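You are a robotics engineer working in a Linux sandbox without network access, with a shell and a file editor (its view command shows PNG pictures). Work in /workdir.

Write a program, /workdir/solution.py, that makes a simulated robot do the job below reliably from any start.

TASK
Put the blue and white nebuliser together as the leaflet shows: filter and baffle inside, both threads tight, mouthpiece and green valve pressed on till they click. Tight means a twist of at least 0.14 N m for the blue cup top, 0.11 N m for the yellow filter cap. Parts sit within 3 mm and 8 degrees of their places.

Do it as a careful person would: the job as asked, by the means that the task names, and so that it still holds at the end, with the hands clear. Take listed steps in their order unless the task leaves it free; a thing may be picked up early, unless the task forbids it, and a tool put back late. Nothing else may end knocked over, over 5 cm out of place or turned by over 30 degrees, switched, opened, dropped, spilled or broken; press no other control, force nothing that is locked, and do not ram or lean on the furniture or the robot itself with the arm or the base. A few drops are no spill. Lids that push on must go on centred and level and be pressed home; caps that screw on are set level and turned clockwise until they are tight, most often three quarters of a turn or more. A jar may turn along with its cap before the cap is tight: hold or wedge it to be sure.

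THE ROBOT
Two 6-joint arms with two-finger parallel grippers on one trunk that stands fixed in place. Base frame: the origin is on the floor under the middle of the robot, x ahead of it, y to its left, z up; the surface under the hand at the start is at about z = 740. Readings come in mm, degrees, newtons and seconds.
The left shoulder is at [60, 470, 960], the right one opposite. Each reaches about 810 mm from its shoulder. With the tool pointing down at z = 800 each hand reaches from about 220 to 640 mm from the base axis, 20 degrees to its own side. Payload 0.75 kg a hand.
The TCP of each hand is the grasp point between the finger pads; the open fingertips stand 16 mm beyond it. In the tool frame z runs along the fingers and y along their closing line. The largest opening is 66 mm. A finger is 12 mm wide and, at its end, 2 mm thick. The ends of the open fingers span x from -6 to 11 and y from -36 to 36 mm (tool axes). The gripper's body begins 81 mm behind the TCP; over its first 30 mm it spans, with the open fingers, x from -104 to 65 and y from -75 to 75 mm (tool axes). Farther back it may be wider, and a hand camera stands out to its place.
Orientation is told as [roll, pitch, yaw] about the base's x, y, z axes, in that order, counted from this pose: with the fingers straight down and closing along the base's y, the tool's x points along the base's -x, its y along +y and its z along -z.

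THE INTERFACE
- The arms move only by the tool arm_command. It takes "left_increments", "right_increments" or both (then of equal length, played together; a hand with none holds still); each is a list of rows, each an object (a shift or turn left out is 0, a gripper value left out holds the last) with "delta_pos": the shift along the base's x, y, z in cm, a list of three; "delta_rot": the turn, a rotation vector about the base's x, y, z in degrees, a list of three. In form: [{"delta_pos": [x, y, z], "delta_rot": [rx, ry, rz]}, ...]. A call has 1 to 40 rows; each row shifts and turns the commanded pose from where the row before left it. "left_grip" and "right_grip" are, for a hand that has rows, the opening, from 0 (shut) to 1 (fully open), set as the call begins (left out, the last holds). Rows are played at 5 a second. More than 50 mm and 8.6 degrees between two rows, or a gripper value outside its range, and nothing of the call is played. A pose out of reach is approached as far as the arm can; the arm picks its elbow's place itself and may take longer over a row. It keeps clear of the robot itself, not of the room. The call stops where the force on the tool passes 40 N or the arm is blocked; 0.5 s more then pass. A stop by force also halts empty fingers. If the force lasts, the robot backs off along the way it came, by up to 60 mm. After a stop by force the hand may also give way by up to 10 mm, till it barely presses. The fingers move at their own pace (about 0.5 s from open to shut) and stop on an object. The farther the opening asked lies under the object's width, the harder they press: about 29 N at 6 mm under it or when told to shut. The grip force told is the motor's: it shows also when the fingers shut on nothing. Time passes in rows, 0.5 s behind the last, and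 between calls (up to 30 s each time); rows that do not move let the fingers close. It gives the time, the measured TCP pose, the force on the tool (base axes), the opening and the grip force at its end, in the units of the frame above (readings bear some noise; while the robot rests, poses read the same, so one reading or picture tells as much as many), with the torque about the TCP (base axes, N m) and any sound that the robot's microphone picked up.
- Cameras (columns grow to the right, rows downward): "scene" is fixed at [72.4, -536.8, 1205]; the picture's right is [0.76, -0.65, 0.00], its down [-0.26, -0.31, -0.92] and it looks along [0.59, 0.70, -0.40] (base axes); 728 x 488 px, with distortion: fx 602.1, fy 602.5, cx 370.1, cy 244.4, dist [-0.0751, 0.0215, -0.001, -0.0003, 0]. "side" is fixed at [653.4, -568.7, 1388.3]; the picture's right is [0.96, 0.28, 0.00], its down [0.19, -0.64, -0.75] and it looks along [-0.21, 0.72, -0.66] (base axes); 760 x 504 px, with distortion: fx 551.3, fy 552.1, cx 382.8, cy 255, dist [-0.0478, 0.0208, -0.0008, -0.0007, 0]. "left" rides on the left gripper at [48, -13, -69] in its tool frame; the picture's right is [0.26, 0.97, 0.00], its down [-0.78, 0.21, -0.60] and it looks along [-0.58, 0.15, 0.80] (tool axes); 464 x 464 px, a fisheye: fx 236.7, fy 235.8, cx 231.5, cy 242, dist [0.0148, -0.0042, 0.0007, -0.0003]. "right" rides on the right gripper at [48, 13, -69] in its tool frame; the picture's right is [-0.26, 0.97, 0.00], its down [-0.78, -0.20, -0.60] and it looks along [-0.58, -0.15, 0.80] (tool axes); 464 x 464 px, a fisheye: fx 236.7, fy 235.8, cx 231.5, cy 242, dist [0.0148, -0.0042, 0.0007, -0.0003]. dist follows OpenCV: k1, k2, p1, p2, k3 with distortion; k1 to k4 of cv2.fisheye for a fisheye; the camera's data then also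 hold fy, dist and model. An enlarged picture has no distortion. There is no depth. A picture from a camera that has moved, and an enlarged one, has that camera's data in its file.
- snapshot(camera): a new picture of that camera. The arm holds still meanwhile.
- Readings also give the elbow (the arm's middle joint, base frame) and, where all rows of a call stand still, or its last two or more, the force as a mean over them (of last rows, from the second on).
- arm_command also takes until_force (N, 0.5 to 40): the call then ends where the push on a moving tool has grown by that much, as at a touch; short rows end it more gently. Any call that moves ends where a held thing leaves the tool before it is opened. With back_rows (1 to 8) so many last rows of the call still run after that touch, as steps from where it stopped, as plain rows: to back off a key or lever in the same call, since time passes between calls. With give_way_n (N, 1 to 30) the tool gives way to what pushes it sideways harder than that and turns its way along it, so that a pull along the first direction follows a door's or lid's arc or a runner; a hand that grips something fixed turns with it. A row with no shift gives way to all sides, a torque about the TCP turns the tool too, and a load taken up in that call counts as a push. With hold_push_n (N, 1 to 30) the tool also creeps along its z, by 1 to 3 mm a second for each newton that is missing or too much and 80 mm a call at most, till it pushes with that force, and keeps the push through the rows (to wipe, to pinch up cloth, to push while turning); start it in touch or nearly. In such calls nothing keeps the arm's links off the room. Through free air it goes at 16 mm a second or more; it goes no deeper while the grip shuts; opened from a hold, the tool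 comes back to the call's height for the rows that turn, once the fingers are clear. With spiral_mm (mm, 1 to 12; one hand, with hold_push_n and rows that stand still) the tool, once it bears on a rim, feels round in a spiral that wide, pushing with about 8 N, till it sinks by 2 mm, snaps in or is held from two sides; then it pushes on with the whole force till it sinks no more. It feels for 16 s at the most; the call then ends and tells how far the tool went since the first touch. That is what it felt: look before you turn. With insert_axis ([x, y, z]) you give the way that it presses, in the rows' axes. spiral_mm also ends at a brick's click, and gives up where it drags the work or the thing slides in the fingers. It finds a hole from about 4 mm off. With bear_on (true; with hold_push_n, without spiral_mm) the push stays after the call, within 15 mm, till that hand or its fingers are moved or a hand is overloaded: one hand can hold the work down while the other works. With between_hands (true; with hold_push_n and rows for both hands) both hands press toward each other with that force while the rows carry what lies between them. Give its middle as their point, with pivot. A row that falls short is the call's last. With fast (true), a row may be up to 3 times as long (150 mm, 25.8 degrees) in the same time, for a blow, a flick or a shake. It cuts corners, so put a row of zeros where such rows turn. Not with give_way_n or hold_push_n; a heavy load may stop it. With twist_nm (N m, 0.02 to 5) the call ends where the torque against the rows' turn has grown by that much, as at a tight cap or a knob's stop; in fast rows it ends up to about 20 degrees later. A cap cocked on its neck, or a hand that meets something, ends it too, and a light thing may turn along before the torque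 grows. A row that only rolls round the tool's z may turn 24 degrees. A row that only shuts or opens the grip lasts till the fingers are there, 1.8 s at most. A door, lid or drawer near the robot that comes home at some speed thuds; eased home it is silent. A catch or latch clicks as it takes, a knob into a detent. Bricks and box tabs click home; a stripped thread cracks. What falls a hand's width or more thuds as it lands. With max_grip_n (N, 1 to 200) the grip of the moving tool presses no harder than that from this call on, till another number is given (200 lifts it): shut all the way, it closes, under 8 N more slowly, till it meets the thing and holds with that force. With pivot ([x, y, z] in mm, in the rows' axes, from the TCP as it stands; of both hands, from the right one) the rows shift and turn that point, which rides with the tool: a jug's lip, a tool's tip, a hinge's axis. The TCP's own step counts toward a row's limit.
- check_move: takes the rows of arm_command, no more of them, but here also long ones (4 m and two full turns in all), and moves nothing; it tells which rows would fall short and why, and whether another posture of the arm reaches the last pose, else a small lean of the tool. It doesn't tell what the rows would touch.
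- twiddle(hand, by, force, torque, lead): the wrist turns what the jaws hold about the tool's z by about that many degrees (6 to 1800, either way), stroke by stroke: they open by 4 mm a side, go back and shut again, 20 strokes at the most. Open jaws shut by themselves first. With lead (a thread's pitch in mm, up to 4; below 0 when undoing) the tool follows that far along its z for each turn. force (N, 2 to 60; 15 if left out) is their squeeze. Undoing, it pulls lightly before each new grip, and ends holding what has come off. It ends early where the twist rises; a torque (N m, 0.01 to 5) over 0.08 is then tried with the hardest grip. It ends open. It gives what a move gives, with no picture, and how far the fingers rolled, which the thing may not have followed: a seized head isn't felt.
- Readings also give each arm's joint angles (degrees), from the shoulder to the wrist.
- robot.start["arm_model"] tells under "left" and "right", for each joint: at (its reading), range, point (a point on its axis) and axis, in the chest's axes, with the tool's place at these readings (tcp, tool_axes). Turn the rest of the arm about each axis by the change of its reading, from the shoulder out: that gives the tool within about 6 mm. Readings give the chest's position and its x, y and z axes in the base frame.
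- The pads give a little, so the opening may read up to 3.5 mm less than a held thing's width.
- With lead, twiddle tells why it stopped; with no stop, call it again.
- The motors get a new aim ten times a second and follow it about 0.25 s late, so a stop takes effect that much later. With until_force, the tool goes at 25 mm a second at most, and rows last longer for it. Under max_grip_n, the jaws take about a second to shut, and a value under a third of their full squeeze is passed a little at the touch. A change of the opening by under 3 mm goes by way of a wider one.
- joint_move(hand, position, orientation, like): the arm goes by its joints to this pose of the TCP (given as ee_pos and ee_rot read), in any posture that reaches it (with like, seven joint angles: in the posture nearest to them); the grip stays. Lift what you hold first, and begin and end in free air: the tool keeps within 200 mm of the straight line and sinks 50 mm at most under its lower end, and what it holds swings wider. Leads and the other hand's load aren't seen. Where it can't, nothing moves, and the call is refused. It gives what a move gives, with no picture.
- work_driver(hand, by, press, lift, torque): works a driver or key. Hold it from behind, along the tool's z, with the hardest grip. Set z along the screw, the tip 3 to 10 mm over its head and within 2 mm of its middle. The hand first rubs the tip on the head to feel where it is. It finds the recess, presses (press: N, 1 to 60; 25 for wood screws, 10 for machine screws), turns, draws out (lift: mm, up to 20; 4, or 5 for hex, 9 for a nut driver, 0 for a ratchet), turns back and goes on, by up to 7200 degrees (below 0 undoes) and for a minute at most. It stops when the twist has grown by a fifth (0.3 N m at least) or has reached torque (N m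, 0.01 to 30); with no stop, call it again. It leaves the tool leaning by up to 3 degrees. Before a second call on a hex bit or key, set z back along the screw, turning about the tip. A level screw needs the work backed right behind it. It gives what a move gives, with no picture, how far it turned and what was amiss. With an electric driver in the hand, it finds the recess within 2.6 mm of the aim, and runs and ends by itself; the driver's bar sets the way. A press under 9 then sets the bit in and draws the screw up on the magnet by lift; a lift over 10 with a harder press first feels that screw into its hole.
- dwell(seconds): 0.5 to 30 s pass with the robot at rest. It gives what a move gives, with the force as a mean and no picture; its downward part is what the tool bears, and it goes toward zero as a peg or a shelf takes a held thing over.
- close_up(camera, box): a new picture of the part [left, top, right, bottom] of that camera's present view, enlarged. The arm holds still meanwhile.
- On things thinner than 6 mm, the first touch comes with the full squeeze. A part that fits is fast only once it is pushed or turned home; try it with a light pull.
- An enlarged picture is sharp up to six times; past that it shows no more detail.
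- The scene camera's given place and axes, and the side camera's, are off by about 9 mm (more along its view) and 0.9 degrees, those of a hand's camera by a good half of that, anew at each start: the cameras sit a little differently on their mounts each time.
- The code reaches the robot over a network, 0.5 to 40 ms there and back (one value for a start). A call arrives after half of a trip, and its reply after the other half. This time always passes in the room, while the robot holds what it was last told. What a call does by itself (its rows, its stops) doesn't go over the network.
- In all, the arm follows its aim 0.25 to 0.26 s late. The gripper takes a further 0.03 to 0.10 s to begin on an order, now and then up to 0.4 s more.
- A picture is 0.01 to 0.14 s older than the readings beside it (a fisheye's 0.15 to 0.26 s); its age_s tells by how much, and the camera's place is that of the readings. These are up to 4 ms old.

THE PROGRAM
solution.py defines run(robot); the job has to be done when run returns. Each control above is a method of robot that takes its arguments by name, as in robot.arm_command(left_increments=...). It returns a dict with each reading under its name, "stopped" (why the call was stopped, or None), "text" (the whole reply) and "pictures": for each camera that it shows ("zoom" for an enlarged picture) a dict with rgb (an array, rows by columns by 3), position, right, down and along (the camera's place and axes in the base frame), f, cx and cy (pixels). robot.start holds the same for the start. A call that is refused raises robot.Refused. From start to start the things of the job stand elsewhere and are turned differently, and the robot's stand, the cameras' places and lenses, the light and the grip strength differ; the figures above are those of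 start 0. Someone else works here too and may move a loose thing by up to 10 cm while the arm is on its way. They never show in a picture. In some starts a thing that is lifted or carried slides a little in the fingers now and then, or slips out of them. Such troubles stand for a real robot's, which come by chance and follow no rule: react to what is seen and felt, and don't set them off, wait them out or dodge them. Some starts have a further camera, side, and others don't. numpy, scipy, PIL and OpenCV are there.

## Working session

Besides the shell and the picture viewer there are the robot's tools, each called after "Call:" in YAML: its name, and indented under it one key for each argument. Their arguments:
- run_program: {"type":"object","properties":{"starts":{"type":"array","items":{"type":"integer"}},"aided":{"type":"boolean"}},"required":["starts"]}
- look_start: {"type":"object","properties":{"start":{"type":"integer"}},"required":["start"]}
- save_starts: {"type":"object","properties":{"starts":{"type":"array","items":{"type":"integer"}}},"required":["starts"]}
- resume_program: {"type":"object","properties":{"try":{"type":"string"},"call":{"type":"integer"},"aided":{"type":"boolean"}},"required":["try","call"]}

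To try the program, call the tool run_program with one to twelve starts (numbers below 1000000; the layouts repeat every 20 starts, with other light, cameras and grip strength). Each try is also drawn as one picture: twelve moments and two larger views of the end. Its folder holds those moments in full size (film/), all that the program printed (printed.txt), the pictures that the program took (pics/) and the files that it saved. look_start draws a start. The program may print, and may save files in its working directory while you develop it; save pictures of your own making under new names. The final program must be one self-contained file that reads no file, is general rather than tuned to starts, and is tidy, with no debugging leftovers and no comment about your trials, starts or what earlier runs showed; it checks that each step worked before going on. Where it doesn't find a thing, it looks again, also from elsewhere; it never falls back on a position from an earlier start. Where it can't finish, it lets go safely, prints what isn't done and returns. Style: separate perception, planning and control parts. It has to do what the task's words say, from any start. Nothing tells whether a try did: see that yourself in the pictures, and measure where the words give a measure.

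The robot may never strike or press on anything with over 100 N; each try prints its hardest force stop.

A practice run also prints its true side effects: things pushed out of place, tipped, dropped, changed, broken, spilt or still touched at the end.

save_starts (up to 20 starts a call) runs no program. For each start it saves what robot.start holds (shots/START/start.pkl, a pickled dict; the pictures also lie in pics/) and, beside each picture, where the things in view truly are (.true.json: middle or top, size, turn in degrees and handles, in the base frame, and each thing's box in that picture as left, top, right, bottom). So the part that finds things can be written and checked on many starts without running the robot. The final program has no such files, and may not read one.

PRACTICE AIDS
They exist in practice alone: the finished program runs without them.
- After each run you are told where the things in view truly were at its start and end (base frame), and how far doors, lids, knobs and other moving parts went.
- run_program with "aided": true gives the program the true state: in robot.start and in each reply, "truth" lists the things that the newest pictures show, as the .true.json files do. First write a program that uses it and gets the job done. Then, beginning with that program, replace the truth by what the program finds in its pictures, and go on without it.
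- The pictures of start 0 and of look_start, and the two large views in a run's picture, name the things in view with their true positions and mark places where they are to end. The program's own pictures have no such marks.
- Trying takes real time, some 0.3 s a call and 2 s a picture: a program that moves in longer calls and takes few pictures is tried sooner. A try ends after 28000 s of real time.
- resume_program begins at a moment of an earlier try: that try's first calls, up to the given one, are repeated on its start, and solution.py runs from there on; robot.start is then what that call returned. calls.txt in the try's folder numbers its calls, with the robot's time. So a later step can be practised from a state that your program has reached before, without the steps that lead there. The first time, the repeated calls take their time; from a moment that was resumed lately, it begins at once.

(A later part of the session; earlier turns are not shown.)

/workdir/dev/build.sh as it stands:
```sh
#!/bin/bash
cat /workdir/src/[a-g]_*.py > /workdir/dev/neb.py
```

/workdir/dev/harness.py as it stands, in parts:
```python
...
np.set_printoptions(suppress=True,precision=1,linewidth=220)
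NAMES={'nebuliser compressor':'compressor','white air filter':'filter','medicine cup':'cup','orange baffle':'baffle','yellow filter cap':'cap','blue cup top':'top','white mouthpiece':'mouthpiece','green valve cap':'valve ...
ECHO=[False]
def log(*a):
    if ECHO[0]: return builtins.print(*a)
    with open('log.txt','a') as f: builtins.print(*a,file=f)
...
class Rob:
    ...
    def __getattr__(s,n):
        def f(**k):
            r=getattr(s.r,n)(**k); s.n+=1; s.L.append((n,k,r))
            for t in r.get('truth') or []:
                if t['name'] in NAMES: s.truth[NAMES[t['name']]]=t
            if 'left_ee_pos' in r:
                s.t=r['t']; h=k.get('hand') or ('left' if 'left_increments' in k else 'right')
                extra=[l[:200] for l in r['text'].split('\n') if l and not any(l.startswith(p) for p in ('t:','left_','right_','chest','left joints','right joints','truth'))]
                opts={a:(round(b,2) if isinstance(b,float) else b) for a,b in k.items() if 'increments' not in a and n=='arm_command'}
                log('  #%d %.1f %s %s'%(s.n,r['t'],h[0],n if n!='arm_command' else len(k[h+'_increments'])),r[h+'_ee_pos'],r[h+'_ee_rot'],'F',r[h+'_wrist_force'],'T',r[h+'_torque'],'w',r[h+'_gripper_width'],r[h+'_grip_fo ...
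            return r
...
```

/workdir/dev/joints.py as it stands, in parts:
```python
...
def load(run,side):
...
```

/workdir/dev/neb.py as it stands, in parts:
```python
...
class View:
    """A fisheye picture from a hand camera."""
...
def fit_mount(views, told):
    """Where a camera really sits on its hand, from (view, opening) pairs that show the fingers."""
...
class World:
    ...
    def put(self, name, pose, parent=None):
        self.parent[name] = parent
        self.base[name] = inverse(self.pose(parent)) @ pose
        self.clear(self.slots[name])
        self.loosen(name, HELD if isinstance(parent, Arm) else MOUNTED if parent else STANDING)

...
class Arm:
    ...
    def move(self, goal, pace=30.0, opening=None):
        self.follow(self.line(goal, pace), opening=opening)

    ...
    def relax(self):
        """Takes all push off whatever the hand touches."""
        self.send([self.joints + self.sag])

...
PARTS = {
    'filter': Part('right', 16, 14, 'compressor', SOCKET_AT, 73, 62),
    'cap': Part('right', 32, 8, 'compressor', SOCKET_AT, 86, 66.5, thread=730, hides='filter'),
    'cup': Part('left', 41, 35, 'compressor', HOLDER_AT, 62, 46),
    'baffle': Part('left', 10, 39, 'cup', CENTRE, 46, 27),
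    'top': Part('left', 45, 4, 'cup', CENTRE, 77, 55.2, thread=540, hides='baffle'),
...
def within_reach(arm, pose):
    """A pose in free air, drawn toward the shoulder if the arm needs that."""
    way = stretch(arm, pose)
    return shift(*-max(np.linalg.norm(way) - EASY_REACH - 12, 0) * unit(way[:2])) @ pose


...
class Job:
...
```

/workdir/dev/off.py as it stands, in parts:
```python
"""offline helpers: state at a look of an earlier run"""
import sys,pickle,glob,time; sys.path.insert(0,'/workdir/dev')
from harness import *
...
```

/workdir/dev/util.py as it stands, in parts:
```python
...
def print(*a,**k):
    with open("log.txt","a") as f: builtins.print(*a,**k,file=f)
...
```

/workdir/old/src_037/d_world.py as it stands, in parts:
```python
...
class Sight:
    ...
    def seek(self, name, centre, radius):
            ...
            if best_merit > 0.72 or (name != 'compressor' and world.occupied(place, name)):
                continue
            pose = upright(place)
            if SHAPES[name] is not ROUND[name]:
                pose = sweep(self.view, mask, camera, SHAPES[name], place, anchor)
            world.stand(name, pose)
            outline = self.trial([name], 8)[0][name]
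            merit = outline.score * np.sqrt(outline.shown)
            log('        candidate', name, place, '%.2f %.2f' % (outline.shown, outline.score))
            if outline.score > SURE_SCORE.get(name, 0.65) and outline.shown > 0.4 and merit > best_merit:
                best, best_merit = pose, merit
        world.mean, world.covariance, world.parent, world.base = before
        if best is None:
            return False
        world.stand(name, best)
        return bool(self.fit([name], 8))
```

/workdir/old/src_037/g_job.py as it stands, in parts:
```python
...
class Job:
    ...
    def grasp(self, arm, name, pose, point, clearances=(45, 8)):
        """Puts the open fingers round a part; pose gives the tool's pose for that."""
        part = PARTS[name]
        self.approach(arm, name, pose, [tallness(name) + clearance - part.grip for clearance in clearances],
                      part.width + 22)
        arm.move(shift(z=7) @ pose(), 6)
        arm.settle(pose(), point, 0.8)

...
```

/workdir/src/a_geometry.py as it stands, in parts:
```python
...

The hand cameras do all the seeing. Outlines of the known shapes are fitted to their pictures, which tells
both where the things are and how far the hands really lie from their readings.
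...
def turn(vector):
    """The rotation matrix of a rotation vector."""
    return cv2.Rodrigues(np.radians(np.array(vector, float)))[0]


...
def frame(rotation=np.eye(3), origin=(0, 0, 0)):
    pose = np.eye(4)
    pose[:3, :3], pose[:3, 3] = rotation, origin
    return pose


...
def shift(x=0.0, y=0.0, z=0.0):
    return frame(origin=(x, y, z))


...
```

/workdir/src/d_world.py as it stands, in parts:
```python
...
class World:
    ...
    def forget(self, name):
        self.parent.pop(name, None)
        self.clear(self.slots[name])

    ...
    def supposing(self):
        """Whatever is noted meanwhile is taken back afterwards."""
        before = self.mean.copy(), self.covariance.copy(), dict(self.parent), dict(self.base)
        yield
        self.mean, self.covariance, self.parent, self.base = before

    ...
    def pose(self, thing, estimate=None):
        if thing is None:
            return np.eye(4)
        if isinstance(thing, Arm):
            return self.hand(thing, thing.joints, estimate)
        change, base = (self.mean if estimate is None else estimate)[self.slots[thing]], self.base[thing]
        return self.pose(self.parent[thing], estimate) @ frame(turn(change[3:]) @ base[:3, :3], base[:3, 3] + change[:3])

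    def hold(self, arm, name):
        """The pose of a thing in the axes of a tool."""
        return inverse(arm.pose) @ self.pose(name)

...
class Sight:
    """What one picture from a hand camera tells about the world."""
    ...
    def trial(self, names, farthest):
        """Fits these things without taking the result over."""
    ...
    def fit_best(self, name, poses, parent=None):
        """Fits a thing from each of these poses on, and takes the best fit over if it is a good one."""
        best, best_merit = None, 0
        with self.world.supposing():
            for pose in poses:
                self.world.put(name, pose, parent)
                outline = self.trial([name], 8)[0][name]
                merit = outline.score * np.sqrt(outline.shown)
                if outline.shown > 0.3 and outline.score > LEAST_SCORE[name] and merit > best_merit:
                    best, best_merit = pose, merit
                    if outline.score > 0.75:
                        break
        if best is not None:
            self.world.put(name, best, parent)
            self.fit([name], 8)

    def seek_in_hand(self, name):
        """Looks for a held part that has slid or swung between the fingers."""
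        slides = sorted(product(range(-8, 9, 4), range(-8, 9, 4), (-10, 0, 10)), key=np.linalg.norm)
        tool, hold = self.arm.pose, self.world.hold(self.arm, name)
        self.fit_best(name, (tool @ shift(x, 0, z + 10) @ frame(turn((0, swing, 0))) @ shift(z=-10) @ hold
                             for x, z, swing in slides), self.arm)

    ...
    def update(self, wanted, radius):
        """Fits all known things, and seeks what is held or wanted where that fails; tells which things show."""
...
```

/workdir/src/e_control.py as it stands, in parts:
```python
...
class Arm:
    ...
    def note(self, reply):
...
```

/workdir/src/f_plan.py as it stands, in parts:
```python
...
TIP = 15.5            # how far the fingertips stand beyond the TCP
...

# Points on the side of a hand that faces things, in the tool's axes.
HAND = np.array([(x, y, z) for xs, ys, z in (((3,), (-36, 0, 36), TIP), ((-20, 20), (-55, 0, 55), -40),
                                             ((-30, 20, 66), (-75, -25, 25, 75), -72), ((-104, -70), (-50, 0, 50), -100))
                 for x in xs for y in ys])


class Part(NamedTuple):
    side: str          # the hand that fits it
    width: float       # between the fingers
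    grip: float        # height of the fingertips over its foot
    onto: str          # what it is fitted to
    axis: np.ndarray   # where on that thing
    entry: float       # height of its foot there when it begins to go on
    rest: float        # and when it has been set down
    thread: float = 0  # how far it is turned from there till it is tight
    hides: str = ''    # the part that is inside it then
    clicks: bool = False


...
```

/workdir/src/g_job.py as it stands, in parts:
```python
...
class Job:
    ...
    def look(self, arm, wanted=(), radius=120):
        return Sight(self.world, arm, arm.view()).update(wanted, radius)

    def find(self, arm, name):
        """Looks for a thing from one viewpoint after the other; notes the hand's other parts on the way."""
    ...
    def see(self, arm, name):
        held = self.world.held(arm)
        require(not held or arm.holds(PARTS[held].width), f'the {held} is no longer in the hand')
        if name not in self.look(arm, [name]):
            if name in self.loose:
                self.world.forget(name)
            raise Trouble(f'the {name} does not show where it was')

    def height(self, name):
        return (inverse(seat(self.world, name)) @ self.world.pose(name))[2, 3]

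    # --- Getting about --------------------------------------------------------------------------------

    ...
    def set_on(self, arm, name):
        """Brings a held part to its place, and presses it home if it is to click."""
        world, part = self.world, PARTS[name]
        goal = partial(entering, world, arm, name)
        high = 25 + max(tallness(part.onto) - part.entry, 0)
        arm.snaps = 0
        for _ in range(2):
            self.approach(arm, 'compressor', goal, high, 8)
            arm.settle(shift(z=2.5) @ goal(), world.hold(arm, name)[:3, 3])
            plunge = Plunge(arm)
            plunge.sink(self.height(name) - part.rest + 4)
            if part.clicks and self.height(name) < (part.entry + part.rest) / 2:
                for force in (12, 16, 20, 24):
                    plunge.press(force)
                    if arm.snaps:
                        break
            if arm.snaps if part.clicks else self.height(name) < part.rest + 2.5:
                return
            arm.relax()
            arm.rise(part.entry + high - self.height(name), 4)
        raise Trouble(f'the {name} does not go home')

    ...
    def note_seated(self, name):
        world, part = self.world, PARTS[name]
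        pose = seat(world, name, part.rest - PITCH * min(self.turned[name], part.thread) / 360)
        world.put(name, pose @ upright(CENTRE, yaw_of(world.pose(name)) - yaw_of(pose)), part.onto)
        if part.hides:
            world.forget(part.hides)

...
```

View /tmp/a.png

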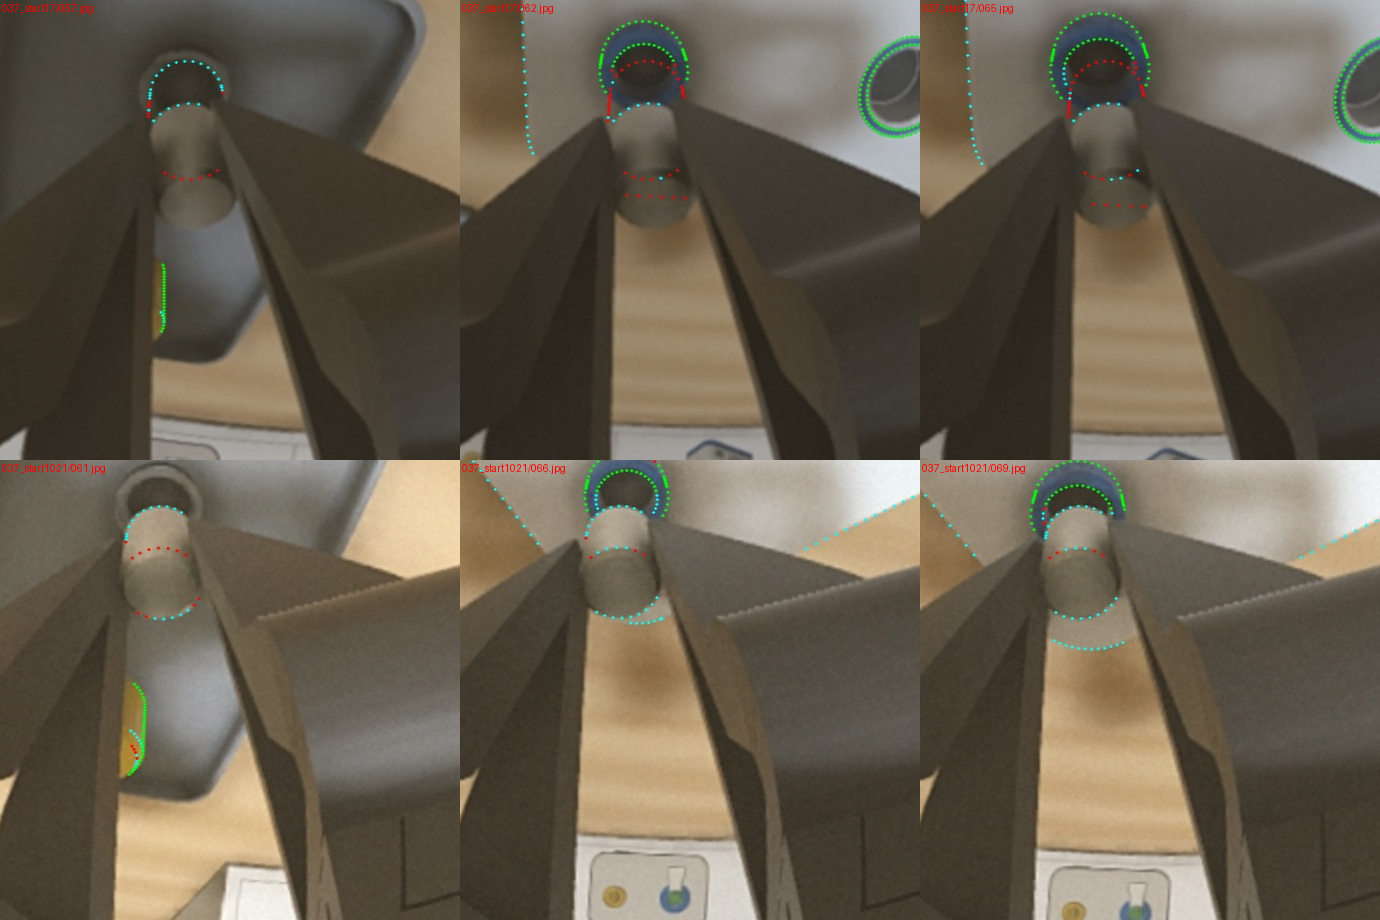

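```bash
cd /workdir; cat > /tmp/t2.py <<'E'
import sys,pickle; sys.path.insert(0,'/workdir/dev')
from harness import *
ECHO[0]=True
import os; os.chdir('/tmp')
L=pickle.load(open('/workdir/runs/037_start17/log.pkl','rb'))
class R: start=L[0][2]; n=0; truth={}; Refused=KeyError
job=Job(R); arm=job.arms['right']; W=job.world
def view(n):
    k=n
    while 'left_ee_pos' not in L[k][2]: k-=1
    arm.note(L[k][2]); R.n=n; return View(L[n][2]['pictures']['right'])
arm.mount,sc=neb.fit_mount([(view(11),arm.opening),(view(14),arm.opening)],arm.mount)
ECHO[0]=False
for n,w in ((41,['compressor']),(44,['filter','cap']),(47,['filter']),(50,['filter'])):
    v=view(n); Sight(W,arm,v).update(w,260 if n<45 else 120)
arm.note(L[53][2]); hold=W.hold(arm,'filter'); print(hold[:3,3]); 
for n in (57,62,65):
    v=view(n); S=Sight(W,arm,v); res=[]
    for x,z,sw in product((-6,-3,0,3,6),(-6,-3,0,3,6),(-8,0,8)):
        with W.supposing():
            h=hold.copy(); h[1,3]=0
            W.put('filter',arm.pose@shift(x,0,z+10)@frame(turn((0,sw,0)))@shift(z=-10)@h,arm)
            o,m,c=S.trial(['filter'],8); W.mean=m; hh=W.hold(arm,'filter')
            res.append((o['filter'].score,o['filter'].shown,(x,z,sw),hh[:3,3],np.degrees(hh[:2,2])))
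    print(n)
    for r in sorted(res,key=lambda r:-r[0])[:10]: print('  %.2f %.2f'%r[:2],*r[2:])
E
python3 /tmp/t2.py
```

```text
mount score 0.94
[-1.2 -1.4 28.1]
57
  0.69 0.39 (-3, 0, 8) [-2.7 -0.2 28.2] [-7.4  0.1]
  0.68 0.37 (-6, 0, 8) [-3.1 -0.2 28.6] [-7.3  0. ]
  0.67 0.34 (0, -3, 0) [-2. -0. 25.] [0.3 0.3]
  0.66 0.34 (-3, -3, 0) [-2.4 -0.1 25.5] [0.4 0.3]
  0.66 0.32 (6, -6, -8) [-0.6  0.2 20.9] [7.6 0.6]
  0.66 0.35 (0, 0, 8) [-2.3 -0.1 27.7] [-7.6  0.1]
  0.66 0.34 (3, -3, 0) [-1.6 -0.  24.6] [0.2 0.2]
  0.66 0.53 (3, 6, 0) [ 3.7  0.9 34.8] [0.3 0.4]
  0.65 0.53 (6, 6, 0) [ 4.1  0.9 34.3] [0.  0.4]
  0.63 0.33 (3, -6, -8) [-1.   0.1 21.4] [7.7 0.6]
62
  0.82 0.36 (-6, 0, 8) [-3.1 -0.1 28.5] [-7.2  0.1]
  0.80 0.35 (-3, -3, 8) [-1.7  0.2 26.3] [-6.8  0.4]
  0.79 0.37 (0, 0, 8) [-2.3  0.  27.6] [-7.6  0.2]
  0.79 0.38 (-3, 0, 8) [-2.7 -0.  28.1] [-7.4  0.1]
  0.78 0.39 (-3, 3, 8) [-3.7 -0.3 29.9] [-8.  -0.2]
  0.78 0.37 (-6, -3, 8) [-2.1  0.1 26.7] [-6.6  0.4]
  0.76 0.39 (-6, 3, 8) [-4.2 -0.3 30.4] [-7.8 -0.2]
  0.75 0.32 (3, -6, -8) [-1.   0.3 21.5] [7.8 0.7]
  0.74 0.30 (6, -6, -8) [-0.6  0.4 21. ] [7.6 0.8]
  0.74 0.34 (0, -3, 0) [-2.   0.1 25.1] [0.4 0.2]
65
  0.86 0.37 (-3, 0, 8) [-2.7 -0.1 28.1] [-7.3  0.2]
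  0.85 0.37 (0, 0, 8) [-2.3 -0.  27.7] [-7.5  0.2]
  0.84 0.36 (-6, 0, 8) [-3.1 -0.1 28.6] [-7.1  0.1]
  0.82 0.35 (-6, -3, 8) [-2.1  0.1 26.8] [-6.5  0.4]
  0.81 0.35 (-3, -3, 8) [-1.7  0.2 26.3] [-6.7  0.4]
  0.80 0.39 (-3, 3, 8) [-3.8 -0.3 29.9] [-8.  -0.1]
  0.79 0.39 (-6, 3, 8) [-4.2 -0.3 30.4] [-7.8 -0.2]
  0.77 0.32 (3, -6, -8) [-1.   0.2 21.5] [7.8 0.7]
  0.76 0.30 (6, -6, -8) [-0.6  0.3 21. ] [7.7 0.8]
  0.76 0.34 (-3, -3, 0) [-2.5 -0.  25.6] [0.5 0.2]
```

```bash
cd /workdir; python3 - <<'E'
import re
p='src/d_world.py'; s=open(p).read()
s=s.replace("""                merit = outline.score * np.sqrt(outline.shown)
                if outline.shown > 0.3 and""","""                merit = outline.score * (1 if parent else np.sqrt(outline.shown))
                if outline.shown > 0.3 and""")
s=s.replace("""        slides = sorted(product(range(-8, 9, 4), range(-8, 9, 4), (-10, 0, 10)), key=np.linalg.norm)
""","""        slides = sorted(product(range(-6, 7, 3), range(-6, 7, 3), (-8, 0, 8)), key=np.linalg.norm)
""")
open(p,'w').write(s)
p='src/g_job.py'; s=open(p).read()
s=s.replace("""        if name not in self.look(arm, [name]):
            try:
                self.find(arm, name)
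            except Trouble:
                world.forget(name)
                raise
        if name in self.loose:
            self.loose.remove(name)
""","""        if name not in self.look(arm, [name]):
            arm.move(within_reach(arm, shift(-25, 25 * arm.sign, 20) @ arm.pose))
            self.see(arm, name)
        if name in self.loose:
            self.loose.remove(name)
""")
s=s.replace("""        world, part = self.world, PARTS[name]
        self.note_seated(name)
        arm.relax()""","""        part = PARTS[name]
        self.note_seated(name)
        arm.relax()""")
open(p,'w').write(s)
E
sh dev/build.sh; python3 /tmp/t.py 2>&1 | tail -12; awk 'length>120{print FILENAME": "FNR}' src/*.py; python3 -m pyflakes dev/neb.py 2>&1 | head
```

```text
[-1.2 -1.4 28.1]
        candidates ['filter'] 0.17 0.11 0.14 0.30 0.39 0.14 0.18 0.47 0.37 0.13 0.05 0.43 0.36 0.65 0.09 0.60 0.29 0.46 0.43 0.45
NOTE sought in hand filter True
LOOK #62 right ('compressor',) 2.4s err [-0.2  0.4  0.  -4.9  0.8 -0.6 -0.4  0.2  1.7  0.3  0.1  0.9  0.  -0.2  0. ]
     +compressor sh 0.77 sc 0.87 [347.9 -42.4 739.7] yaw -88.5  
     +filter     sh 0.34 sc 0.69 [359.8 -91.  840.1] yaw -12.0 in right [-1.8  0.9 24.7] tilt [ 0.2 -0.5] 
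LOOK #65 right ('compressor',) 0.2s err [-0.2  0.4 -0.1 -5.3  0.4  0.2 -0.5  0.2  1.4  0.3  0.2  0.5  0.  -0.2 -0. ]
     +compressor sh 0.75 sc 0.92 [351.6 -41.7 739.9] yaw -89.3  
     +filter     sh 0.32 sc 0.69 [368.  -88.9 827.9] yaw -12.3 in right [-1.8  0.7 24.7] tilt [ 0.5 -0.7] 
LOOK #78 right ('compressor',) 0.2s err [-0.2  0.5 -0.2 -5.6  0.2  0.8 -0.6  0.2  1.4  0.1  0.   0.4  0.1 -0.1  0. ]
     +compressor sh 0.74 sc 0.92 [353.6 -41.4 740. ] yaw -89.7  
     +filter     sh 0.32 sc 0.68 [368.4 -89.3 826.7] yaw -13.0 in right [-2.   0.6 24.7] tilt [ 0.4 -0.3] 
src/d_world.py: 77
src/f_plan.py: 13
python3.13: No module named pyflakes
```

Call:
run_program:
  starts: [17,4177,1021]
  aided: true

```text
start 17: the program ran to its end; ended at 739 s after 443 calls; force stops 0; side effects: none; picture: runs/038_start17/film.png
truly, at the start (base frame, mm): nebuliser compressor middle [520.0, -34.0, 776.0], turned -97.0 degrees; white air filter middle [505.0, -205.0, 756.0], turned -90.0 degrees; medicine cup middle [585.0, 147.0, 775.0], turned -90.0 degrees; orange baffle middle [503.0, 147.0, 769.0], turned -90.0 degrees; yellow filter cap middle [585.0, -205.0, 757.0], turned -90.0 degrees; blue cup top middle [503.0, 240.0, 764.0], turned -90.0 degrees; white mouthpiece middle [580.0, 240.0, 765.0], turned -90.0 degrees; green valve cap middle [545.0, 195.0, 752.0], turned -90.0 degrees; nebuliser parts tray middle [545.0, 195.0, 748.0], turned -90.0 degrees; air filter tray middle [545.0, -205.0, 746.0], turned -90.0 degrees
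truly, at the end (base frame, mm): nebuliser compressor middle [341.0, -26.0, 776.0], turned -91.0 degrees; white air filter middle [349.0, -76.0, 814.0], turned -124.0 degrees; medicine cup middle [350.0, 12.0, 817.0], turned -70.0 degrees; orange baffle middle [351.0, 12.0, 839.0], turned -74.0 degrees; yellow filter cap middle [349.0, -76.0, 816.0], turned -97.0 degrees; blue cup top middle [350.0, 12.0, 858.0], turned 95.0 degrees; white mouthpiece middle [333.0, 12.0, 888.0], turned -91.0 degrees; green valve cap middle [350.0, 12.0, 908.0], turned -80.0 degrees; air filter tray middle [545.0, -205.0, 746.0], turned -90.0 degrees; nebuliser parts tray middle [545.0, 195.0, 748.0], turned -90.0 degrees
The nebuliser is put together.

start 4177: the program ran to its end; ended at 786 s after 465 calls; force stops 0; side effects: none; picture: runs/038_start4177/film.png
truly, at the start (base frame, mm): nebuliser compressor middle [520.0, -34.0, 776.0], turned -97.0 degrees; white air filter middle [505.0, -205.0, 756.0], turned -90.0 degrees; medicine cup middle [585.0, 147.0, 775.0], turned -90.0 degrees; orange baffle middle [503.0, 147.0, 769.0], turned -90.0 degrees; yellow filter cap middle [585.0, -205.0, 757.0], turned -90.0 degrees; blue cup top middle [503.0, 240.0, 764.0], turned -90.0 degrees; white mouthpiece middle [580.0, 240.0, 765.0], turned -90.0 degrees; green valve cap middle [545.0, 195.0, 752.0], turned -90.0 degrees; nebuliser parts tray middle [545.0, 195.0, 748.0], turned -90.0 degrees; air filter tray middle [545.0, -205.0, 746.0], turned -90.0 degrees
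truly, at the end (base frame, mm): nebuliser compressor middle [339.0, -25.0, 776.0], turned -90.0 degrees; white air filter middle [348.0, -75.0, 814.0], turned -100.0 degrees; medicine cup middle [347.0, 13.0, 817.0], turned -77.0 degrees; orange baffle middle [347.0, 13.0, 839.0], turned -72.0 degrees; yellow filter cap middle [348.0, -75.0, 816.0], turned -112.0 degrees; blue cup top middle [347.0, 13.0, 858.0], turned 76.0 degrees; white mouthpiece middle [330.0, 13.0, 888.0], turned -90.0 degrees; green valve cap middle [347.0, 13.0, 908.0], turned -81.0 degrees; nebuliser parts tray middle [544.0, 196.0, 748.0], turned -90.0 degrees; air filter tray middle [545.0, -205.0, 746.0], turned -90.0 degrees
The nebuliser is put together.

start 1021: the program ran to its end; ended at 796 s after 459 calls; force stops 0; side effects: none; picture: runs/038_start1021/film.png
truly, at the start (base frame, mm): nebuliser compressor middle [518.0, -23.0, 776.0], turned -66.0 degrees; white air filter middle [505.0, -205.0, 756.0], turned -90.0 degrees; medicine cup middle [584.0, 144.0, 775.0], turned -90.0 degrees; orange baffle middle [502.0, 144.0, 769.0], turned -90.0 degrees; yellow filter cap middle [585.0, -205.0, 757.0], turned -90.0 degrees; blue cup top middle [502.0, 237.0, 764.0], turned -90.0 degrees; white mouthpiece middle [579.0, 237.0, 765.0], turned -90.0 degrees; green valve cap middle [544.0, 192.0, 752.0], turned -90.0 degrees; nebuliser parts tray middle [544.0, 192.0, 748.0], turned -90.0 degrees; air filter tray middle [545.0, -205.0, 746.0], turned -90.0 degrees
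truly, at the end (base frame, mm): nebuliser compressor middle [347.0, -21.0, 776.0], turned -60.0 degrees; white air filter middle [379.0, -60.0, 814.0], turned -101.0 degrees; medicine cup middle [336.0, 16.0, 817.0], turned -79.0 degrees; orange baffle middle [336.0, 17.0, 839.0], turned -50.0 degrees; yellow filter cap middle [379.0, -60.0, 816.0], turned -110.0 degrees; blue cup top middle [336.0, 16.0, 858.0], turned 97.0 degrees; white mouthpiece middle [321.0, 8.0, 888.0], turned -61.0 degrees; green valve cap middle [336.0, 16.0, 908.0], turned -82.0 degrees; nebuliser parts tray middle [543.0, 193.0, 748.0], turned -91.0 degrees; air filter tray middle [545.0, -205.0, 746.0], turned -90.0 degrees
The nebuliser is put together.
```

```bash
cd /workdir; python3 dev/summ.py 038; sed -n 77p src/d_world.py; sed -n 13p src/f_plan.py; cat solution.py
```

```text
038_start17 12@443 snaps 2 <MOVED compressor [-179.    9.] #38> T730/0.41 T544/0.48
038_start1021 12@459 snaps 2 <MOVED compressor [-170.    4.] #38> T743/0.38 T535/0.36
038_start4177 12@465 snaps 2 <MOVED compressor [-181.    9.] #38> T745/0.35 T568/0.34
        return self.pose(self.parent[thing], estimate) @ frame(turn(change[3:]) @ base[:3, :3], base[:3, 3] + change[:3])
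                                             ((-30, 20, 66), (-75, -25, 25, 75), -72), ((-104, -70), (-50, 0, 50), -100))
import sys; sys.path.insert(0,'/workdir/dev')
from harness import *
def run(robot): launch(robot)
```

View /workdir/runs/038_start17/film.png

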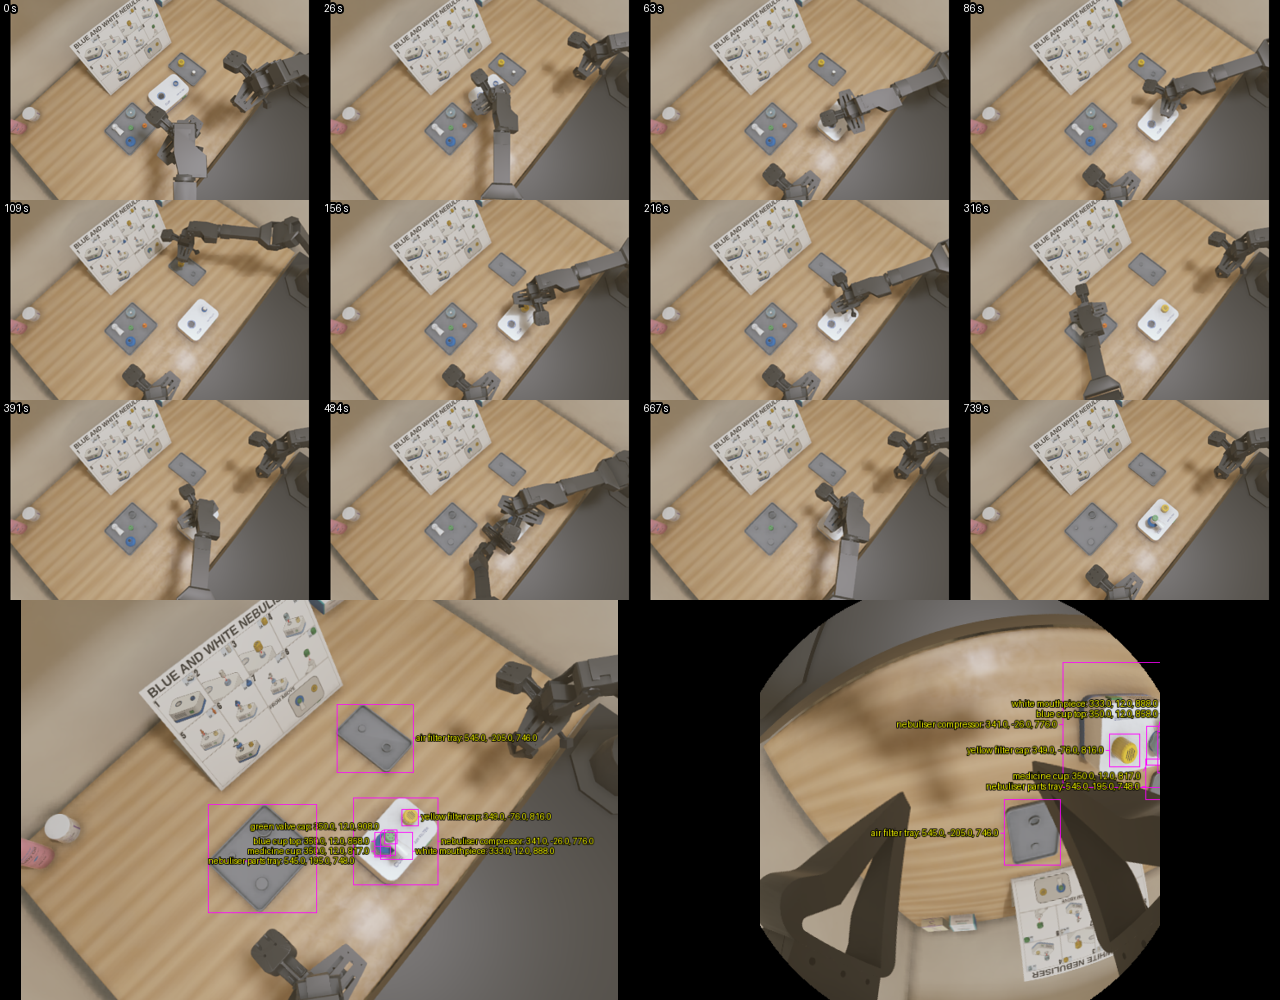

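```bash
cd /workdir; python3 - <<'E'
p='src/d_world.py'; s=open(p).read()
s=s.replace("""        return self.pose(self.parent[thing], estimate) @ frame(turn(change[3:]) @ base[:3, :3], base[:3, 3] + change[:3])
""","""        on_parent = frame(turn(change[3:]) @ base[:3, :3], base[:3, 3] + change[:3])
        return self.pose(self.parent[thing], estimate) @ on_parent
""")
open(p,'w').write(s)
p='src/f_plan.py'; s=open(p).read()
old=s[s.index("# Points on the side of a hand"):s.index("class Part(")]
new='''# Points on the side of a hand that faces things, in the tool's axes.
HAND = np.array([*product((3,), (-36, 0, 36), (TIP,)),
                 *product((-20, 20), (-55, 0, 55), (-40,)),
                 *product((-30, 20, 66), (-75, -25, 25, 75), (-72,)),
                 *product((-104, -70), (-50, 0, 50), (-100,))])


'''
s=s.replace(old,new); open(p,'w').write(s)
E
sh dev/build.sh; awk 'length>120{print FILENAME": "FNR}' src/*.py; cp solution.py dev/launcher.py; cp dev/neb.py solution.py; python3 -c "import solution; print(solution.HAND.shape)"; rm -rf old/src_038; cp -r src old/src_038
```

```text
(27, 3)
```

Call:
run_program:
  starts: [20002,20105,20208,20311,20413,20516]

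```text
start 20002: the program ran to its end; ended at 759 s after 439 calls; force stops 0; side effects: none; picture: runs/039_start20002/film.png
truly, at the start (base frame, mm): nebuliser compressor middle [547.0, -27.0, 776.0], turned -105.0 degrees; white air filter middle [505.0, -205.0, 756.0], turned -90.0 degrees; medicine cup middle [588.0, 152.0, 775.0], turned -86.0 degrees; orange baffle middle [506.0, 147.0, 769.0], turned -86.0 degrees; yellow filter cap middle [585.0, -205.0, 757.0], turned -90.0 degrees; blue cup top middle [501.0, 239.0, 764.0], turned -86.0 degrees; white mouthpiece middle [577.0, 244.0, 765.0], turned -86.0 degrees; green valve cap middle [545.0, 197.0, 752.0], turned -86.0 degrees; air filter tray middle [545.0, -205.0, 746.0], turned -90.0 degrees; nebuliser parts tray middle [545.0, 197.0, 748.0], turned -86.0 degrees
truly, at the end (base frame, mm): nebuliser compressor middle [310.0, -37.0, 776.0], turned -98.0 degrees; white air filter middle [311.0, -88.0, 814.0], turned -102.0 degrees; medicine cup middle [324.0, -1.0, 817.0], turned -76.0 degrees; orange baffle middle [324.0, -1.0, 839.0], turned -69.0 degrees; yellow filter cap middle [311.0, -88.0, 816.0], turned -111.0 degrees; blue cup top middle [324.0, -1.0, 858.0], turned 99.0 degrees; white mouthpiece middle [307.0, 2.0, 888.0], turned -100.0 degrees; green valve cap middle [324.0, -1.0, 908.0], turned -57.0 degrees; nebuliser parts tray middle [543.0, 198.0, 748.0], turned -87.0 degrees; air filter tray middle [545.0, -205.0, 746.0], turned -90.0 degrees
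The nebuliser is put together.

start 20105: the program ran to its end; ended at 741 s after 437 calls; force stops 0; side effects: none; picture: runs/039_start20105/film.png
truly, at the start (base frame, mm): nebuliser compressor middle [535.0, -30.0, 776.0], turned -107.0 degrees; white air filter middle [505.0, -205.0, 756.0], turned -90.0 degrees; medicine cup middle [585.0, 147.0, 775.0], turned -90.0 degrees; orange baffle middle [503.0, 147.0, 769.0], turned -90.0 degrees; yellow filter cap middle [585.0, -205.0, 757.0], turned -90.0 degrees; blue cup top middle [503.0, 240.0, 764.0], turned -90.0 degrees; white mouthpiece middle [580.0, 240.0, 765.0], turned -90.0 degrees; green valve cap middle [545.0, 195.0, 752.0], turned -90.0 degrees; nebuliser parts tray middle [545.0, 195.0, 748.0], turned -90.0 degrees; air filter tray middle [545.0, -205.0, 746.0], turned -90.0 degrees
truly, at the end (base frame, mm): nebuliser compressor middle [297.0, -34.0, 776.0], turned -106.0 degrees; white air filter middle [291.0, -84.0, 814.0], turned -101.0 degrees; medicine cup middle [316.0, 0.0, 817.0], turned -78.0 degrees; orange baffle middle [316.0, 0.0, 839.0], turned -74.0 degrees; yellow filter cap middle [291.0, -84.0, 816.0], turned -97.0 degrees; blue cup top middle [316.0, 0.0, 858.0], turned 97.0 degrees; white mouthpiece middle [300.0, 5.0, 888.0], turned -107.0 degrees; green valve cap middle [316.0, 0.0, 908.0], turned -105.0 degrees; air filter tray middle [545.0, -205.0, 746.0], turned -90.0 degrees; nebuliser parts tray middle [544.0, 196.0, 748.0], turned -90.0 degrees
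The nebuliser is put together.

start 20208: the program ran to its end; ended at 772 s after 452 calls; force stops 0; side effects: none; picture: runs/039_start20208/film.png
truly, at the start (base frame, mm): nebuliser compressor middle [535.0, -27.0, 776.0], turned -79.0 degrees; white air filter middle [490.0, -207.0, 756.0], turned -87.0 degrees; medicine cup middle [582.0, 149.0, 775.0], turned -88.0 degrees; orange baffle middle [500.0, 147.0, 769.0], turned -88.0 degrees; yellow filter cap middle [570.0, -204.0, 757.0], turned -87.0 degrees; blue cup top middle [496.0, 239.0, 764.0], turned -88.0 degrees; white mouthpiece middle [573.0, 242.0, 765.0], turned -88.0 degrees; green valve cap middle [540.0, 196.0, 752.0], turned -88.0 degrees; nebuliser parts tray middle [540.0, 196.0, 748.0], turned -88.0 degrees; air filter tray middle [530.0, -206.0, 746.0], turned -87.0 degrees
truly, at the end (base frame, mm): nebuliser compressor middle [313.0, -39.0, 776.0], turned -77.0 degrees; white air filter middle [332.0, -86.0, 814.0], turned -99.0 degrees; medicine cup middle [312.0, -1.0, 817.0], turned -78.0 degrees; orange baffle middle [312.0, -1.0, 839.0], turned -70.0 degrees; yellow filter cap middle [332.0, -86.0, 816.0], turned -109.0 degrees; blue cup top middle [312.0, -1.0, 858.0], turned 98.0 degrees; white mouthpiece middle [296.0, -5.0, 888.0], turned -76.0 degrees; green valve cap middle [312.0, -1.0, 908.0], turned -78.0 degrees; air filter tray middle [530.0, -205.0, 746.0], turned -87.0 degrees; nebuliser parts tray middle [540.0, 196.0, 748.0], turned -88.0 degrees
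The nebuliser is put together.

start 20311: the program ran to its end; ended at 751 s after 436 calls; force stops 0; side effects: none; picture: runs/039_start20311/film.png
truly, at the start (base frame, mm): nebuliser compressor middle [540.0, -35.0, 776.0], turned -82.0 degrees; white air filter middle [505.0, -205.0, 756.0], turned -90.0 degrees; medicine cup middle [585.0, 147.0, 775.0], turned -90.0 degrees; orange baffle middle [503.0, 147.0, 769.0], turned -90.0 degrees; yellow filter cap middle [585.0, -205.0, 757.0], turned -90.0 degrees; blue cup top middle [503.0, 240.0, 764.0], turned -90.0 degrees; white mouthpiece middle [580.0, 240.0, 765.0], turned -90.0 degrees; green valve cap middle [545.0, 195.0, 752.0], turned -90.0 degrees; nebuliser parts tray middle [545.0, 195.0, 748.0], turned -90.0 degrees; air filter tray middle [545.0, -205.0, 746.0], turned -90.0 degrees
truly, at the end (base frame, mm): nebuliser compressor middle [309.0, -37.0, 776.0], turned -81.0 degrees; white air filter middle [325.0, -85.0, 814.0], turned -105.0 degrees; medicine cup middle [311.0, 2.0, 817.0], turned -80.0 degrees; orange baffle middle [311.0, 2.0, 839.0], turned -62.0 degrees; yellow filter cap middle [325.0, -85.0, 816.0], turned -83.0 degrees; blue cup top middle [311.0, 2.0, 858.0], turned 90.0 degrees; white mouthpiece middle [294.0, -1.0, 888.0], turned -82.0 degrees; green valve cap middle [311.0, 2.0, 908.0], turned -82.0 degrees; air filter tray middle [546.0, -205.0, 746.0], turned -90.0 degrees; nebuliser parts tray middle [544.0, 195.0, 748.0], turned -90.0 degrees
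truly, parts that move: baby oil bottle flip lid turns from 0 (shut) to 150 (open) degrees: -0 at the start, -0 to -0 on the way, -0 at the end
The nebuliser is put together.

start 20413: the program ran to its end; ended at 732 s after 424 calls; force stops 0; side effects: none; picture: runs/039_start20413/film.png
truly, at the start (base frame, mm): nebuliser compressor middle [547.0, -39.0, 776.0], turned -88.0 degrees; white air filter middle [505.0, -205.0, 756.0], turned -90.0 degrees; medicine cup middle [585.0, 147.0, 775.0], turned -90.0 degrees; orange baffle middle [503.0, 147.0, 769.0], turned -90.0 degrees; yellow filter cap middle [585.0, -205.0, 757.0], turned -90.0 degrees; blue cup top middle [503.0, 240.0, 764.0], turned -90.0 degrees; white mouthpiece middle [580.0, 240.0, 765.0], turned -90.0 degrees; green valve cap middle [545.0, 195.0, 752.0], turned -90.0 degrees; air filter tray middle [545.0, -205.0, 746.0], turned -90.0 degrees; nebuliser parts tray middle [545.0, 195.0, 748.0], turned -90.0 degrees
truly, at the end (base frame, mm): nebuliser compressor middle [314.0, -37.0, 776.0], turned -85.0 degrees; white air filter middle [326.0, -87.0, 814.0], turned -101.0 degrees; medicine cup middle [319.0, 1.0, 817.0], turned -72.0 degrees; orange baffle middle [319.0, 1.0, 839.0], turned -75.0 degrees; yellow filter cap middle [326.0, -86.0, 816.0], turned -97.0 degrees; blue cup top middle [319.0, 1.0, 858.0], turned 95.0 degrees; white mouthpiece middle [302.0, 1.0, 888.0], turned -90.0 degrees; green valve cap middle [319.0, 1.0, 908.0], turned -80.0 degrees; air filter tray middle [545.0, -205.0, 746.0], turned -90.0 degrees; nebuliser parts tray middle [544.0, 195.0, 748.0], turned -90.0 degrees
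truly, parts that move: baby oil bottle flip lid turns from 0 (shut) to 150 (open) degrees: -0 at the start, -0 to -0 on the way, -0 at the end
The nebuliser is put together.

start 20516: the program ran to its end; ended at 802 s after 466 calls; force stops 0; side effects: none; picture: runs/039_start20516/film.png
truly, at the start (base frame, mm): nebuliser compressor middle [519.0, -3.0, 776.0], turned -92.0 degrees; white air filter middle [505.0, -205.0, 756.0], turned -90.0 degrees; medicine cup middle [585.0, 147.0, 775.0], turned -90.0 degrees; orange baffle middle [503.0, 147.0, 769.0], turned -90.0 degrees; yellow filter cap middle [585.0, -205.0, 757.0], turned -90.0 degrees; blue cup top middle [503.0, 240.0, 764.0], turned -90.0 degrees; white mouthpiece middle [580.0, 240.0, 765.0], turned -90.0 degrees; green valve cap middle [545.0, 195.0, 752.0], turned -90.0 degrees; nebuliser parts tray middle [545.0, 195.0, 748.0], turned -90.0 degrees; air filter tray middle [545.0, -205.0, 746.0], turned -90.0 degrees
truly, at the end (base frame, mm): nebuliser compressor middle [309.0, -43.0, 776.0], turned -88.0 degrees; white air filter middle [319.0, -92.0, 814.0], turned -102.0 degrees; medicine cup middle [316.0, -5.0, 817.0], turned -78.0 degrees; orange baffle middle [316.0, -5.0, 839.0], turned -72.0 degrees; yellow filter cap middle [318.0, -92.0, 816.0], turned -111.0 degrees; blue cup top middle [316.0, -5.0, 858.0], turned 36.0 degrees; white mouthpiece middle [299.0, -5.0, 888.0], turned -88.0 degrees; green valve cap middle [316.0, -5.0, 908.0], turned -97.0 degrees; nebuliser parts tray middle [545.0, 195.0, 748.0], turned -90.0 degrees; air filter tray middle [545.0, -205.0, 746.0], turned -90.0 degrees
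The nebuliser is put together.
```

```bash
cd /workdir; python3 dev/summ.py 034 035 036 037 | cut -c1-260 | grep -E "MOVED|TROUB"; sed -n 1,60p runs/039_start20516/calls.txt | cut -c1-150
```

```text
035_start9 valve@471 snaps 2 <MOVED compressor [-54. -10.] #19> T969/0.39 T539/0.45
037_start1021 valve@465 snaps 2 <MOVED compressor [ 55. -12.] #19> T730/0.46 T538/0.36
037_start4177 valve@488 snaps 2 <MOVED compressor [ 83. -16.] #22> T788/0.37 T542/0.34
1 0.8 s joint_move
2 3.6 s arm_command
3 4.5 s arm_command
4 5.2 s arm_command
5 5.3 s snapshot
6 6.2 s arm_command
7 7.0 s arm_command
8 7.0 s snapshot
9 7.9 s joint_move
10 10.4 s arm_command
11 11.4 s arm_command
12 12.1 s arm_command
13 12.1 s snapshot
14 13.1 s arm_command
15 13.8 s arm_command
16 13.9 s snapshot
17 18.2 s arm_command
18 18.9 s arm_command
19 18.9 s snapshot
20 21.5 s arm_command
21 22.2 s arm_command
22 22.3 s snapshot
23 24.1 s arm_command
24 24.8 s arm_command
25 24.9 s snapshot
26 26.5 s arm_command
27 28.3 s arm_command
28 33.8 s arm_command
29 38.8 s arm_command
30 40.1 s arm_command
31 41.5 s arm_command
32 42.8 s arm_command
33 43.5 s arm_command
34 45.0 s arm_command
35 46.9 s arm_command
36 49.3 s arm_command
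37 50.0 s arm_command
38 50.1 s snapshot
39 54.1 s arm_command
40 57.5 s arm_command
41 58.2 s arm_command
42 58.3 s snapshot
43 62.1 s arm_command
44 62.9 s arm_command
45 62.9 s snapshot
46 66.0 s arm_command
47 66.8 s arm_command
48 66.8 s snapshot
49 68.5 s arm_command
50 69.2 s arm_command
51 69.2 s snapshot
52 70.5 s arm_command
53 72.5 s arm_command
54 74.4 s arm_command
55 76.4 s arm_command
56 78.3 s arm_command
57 79.3 s arm_command
58 81.2 s arm_command
59 82.8 s arm_command
60 86.0 s arm_command
```

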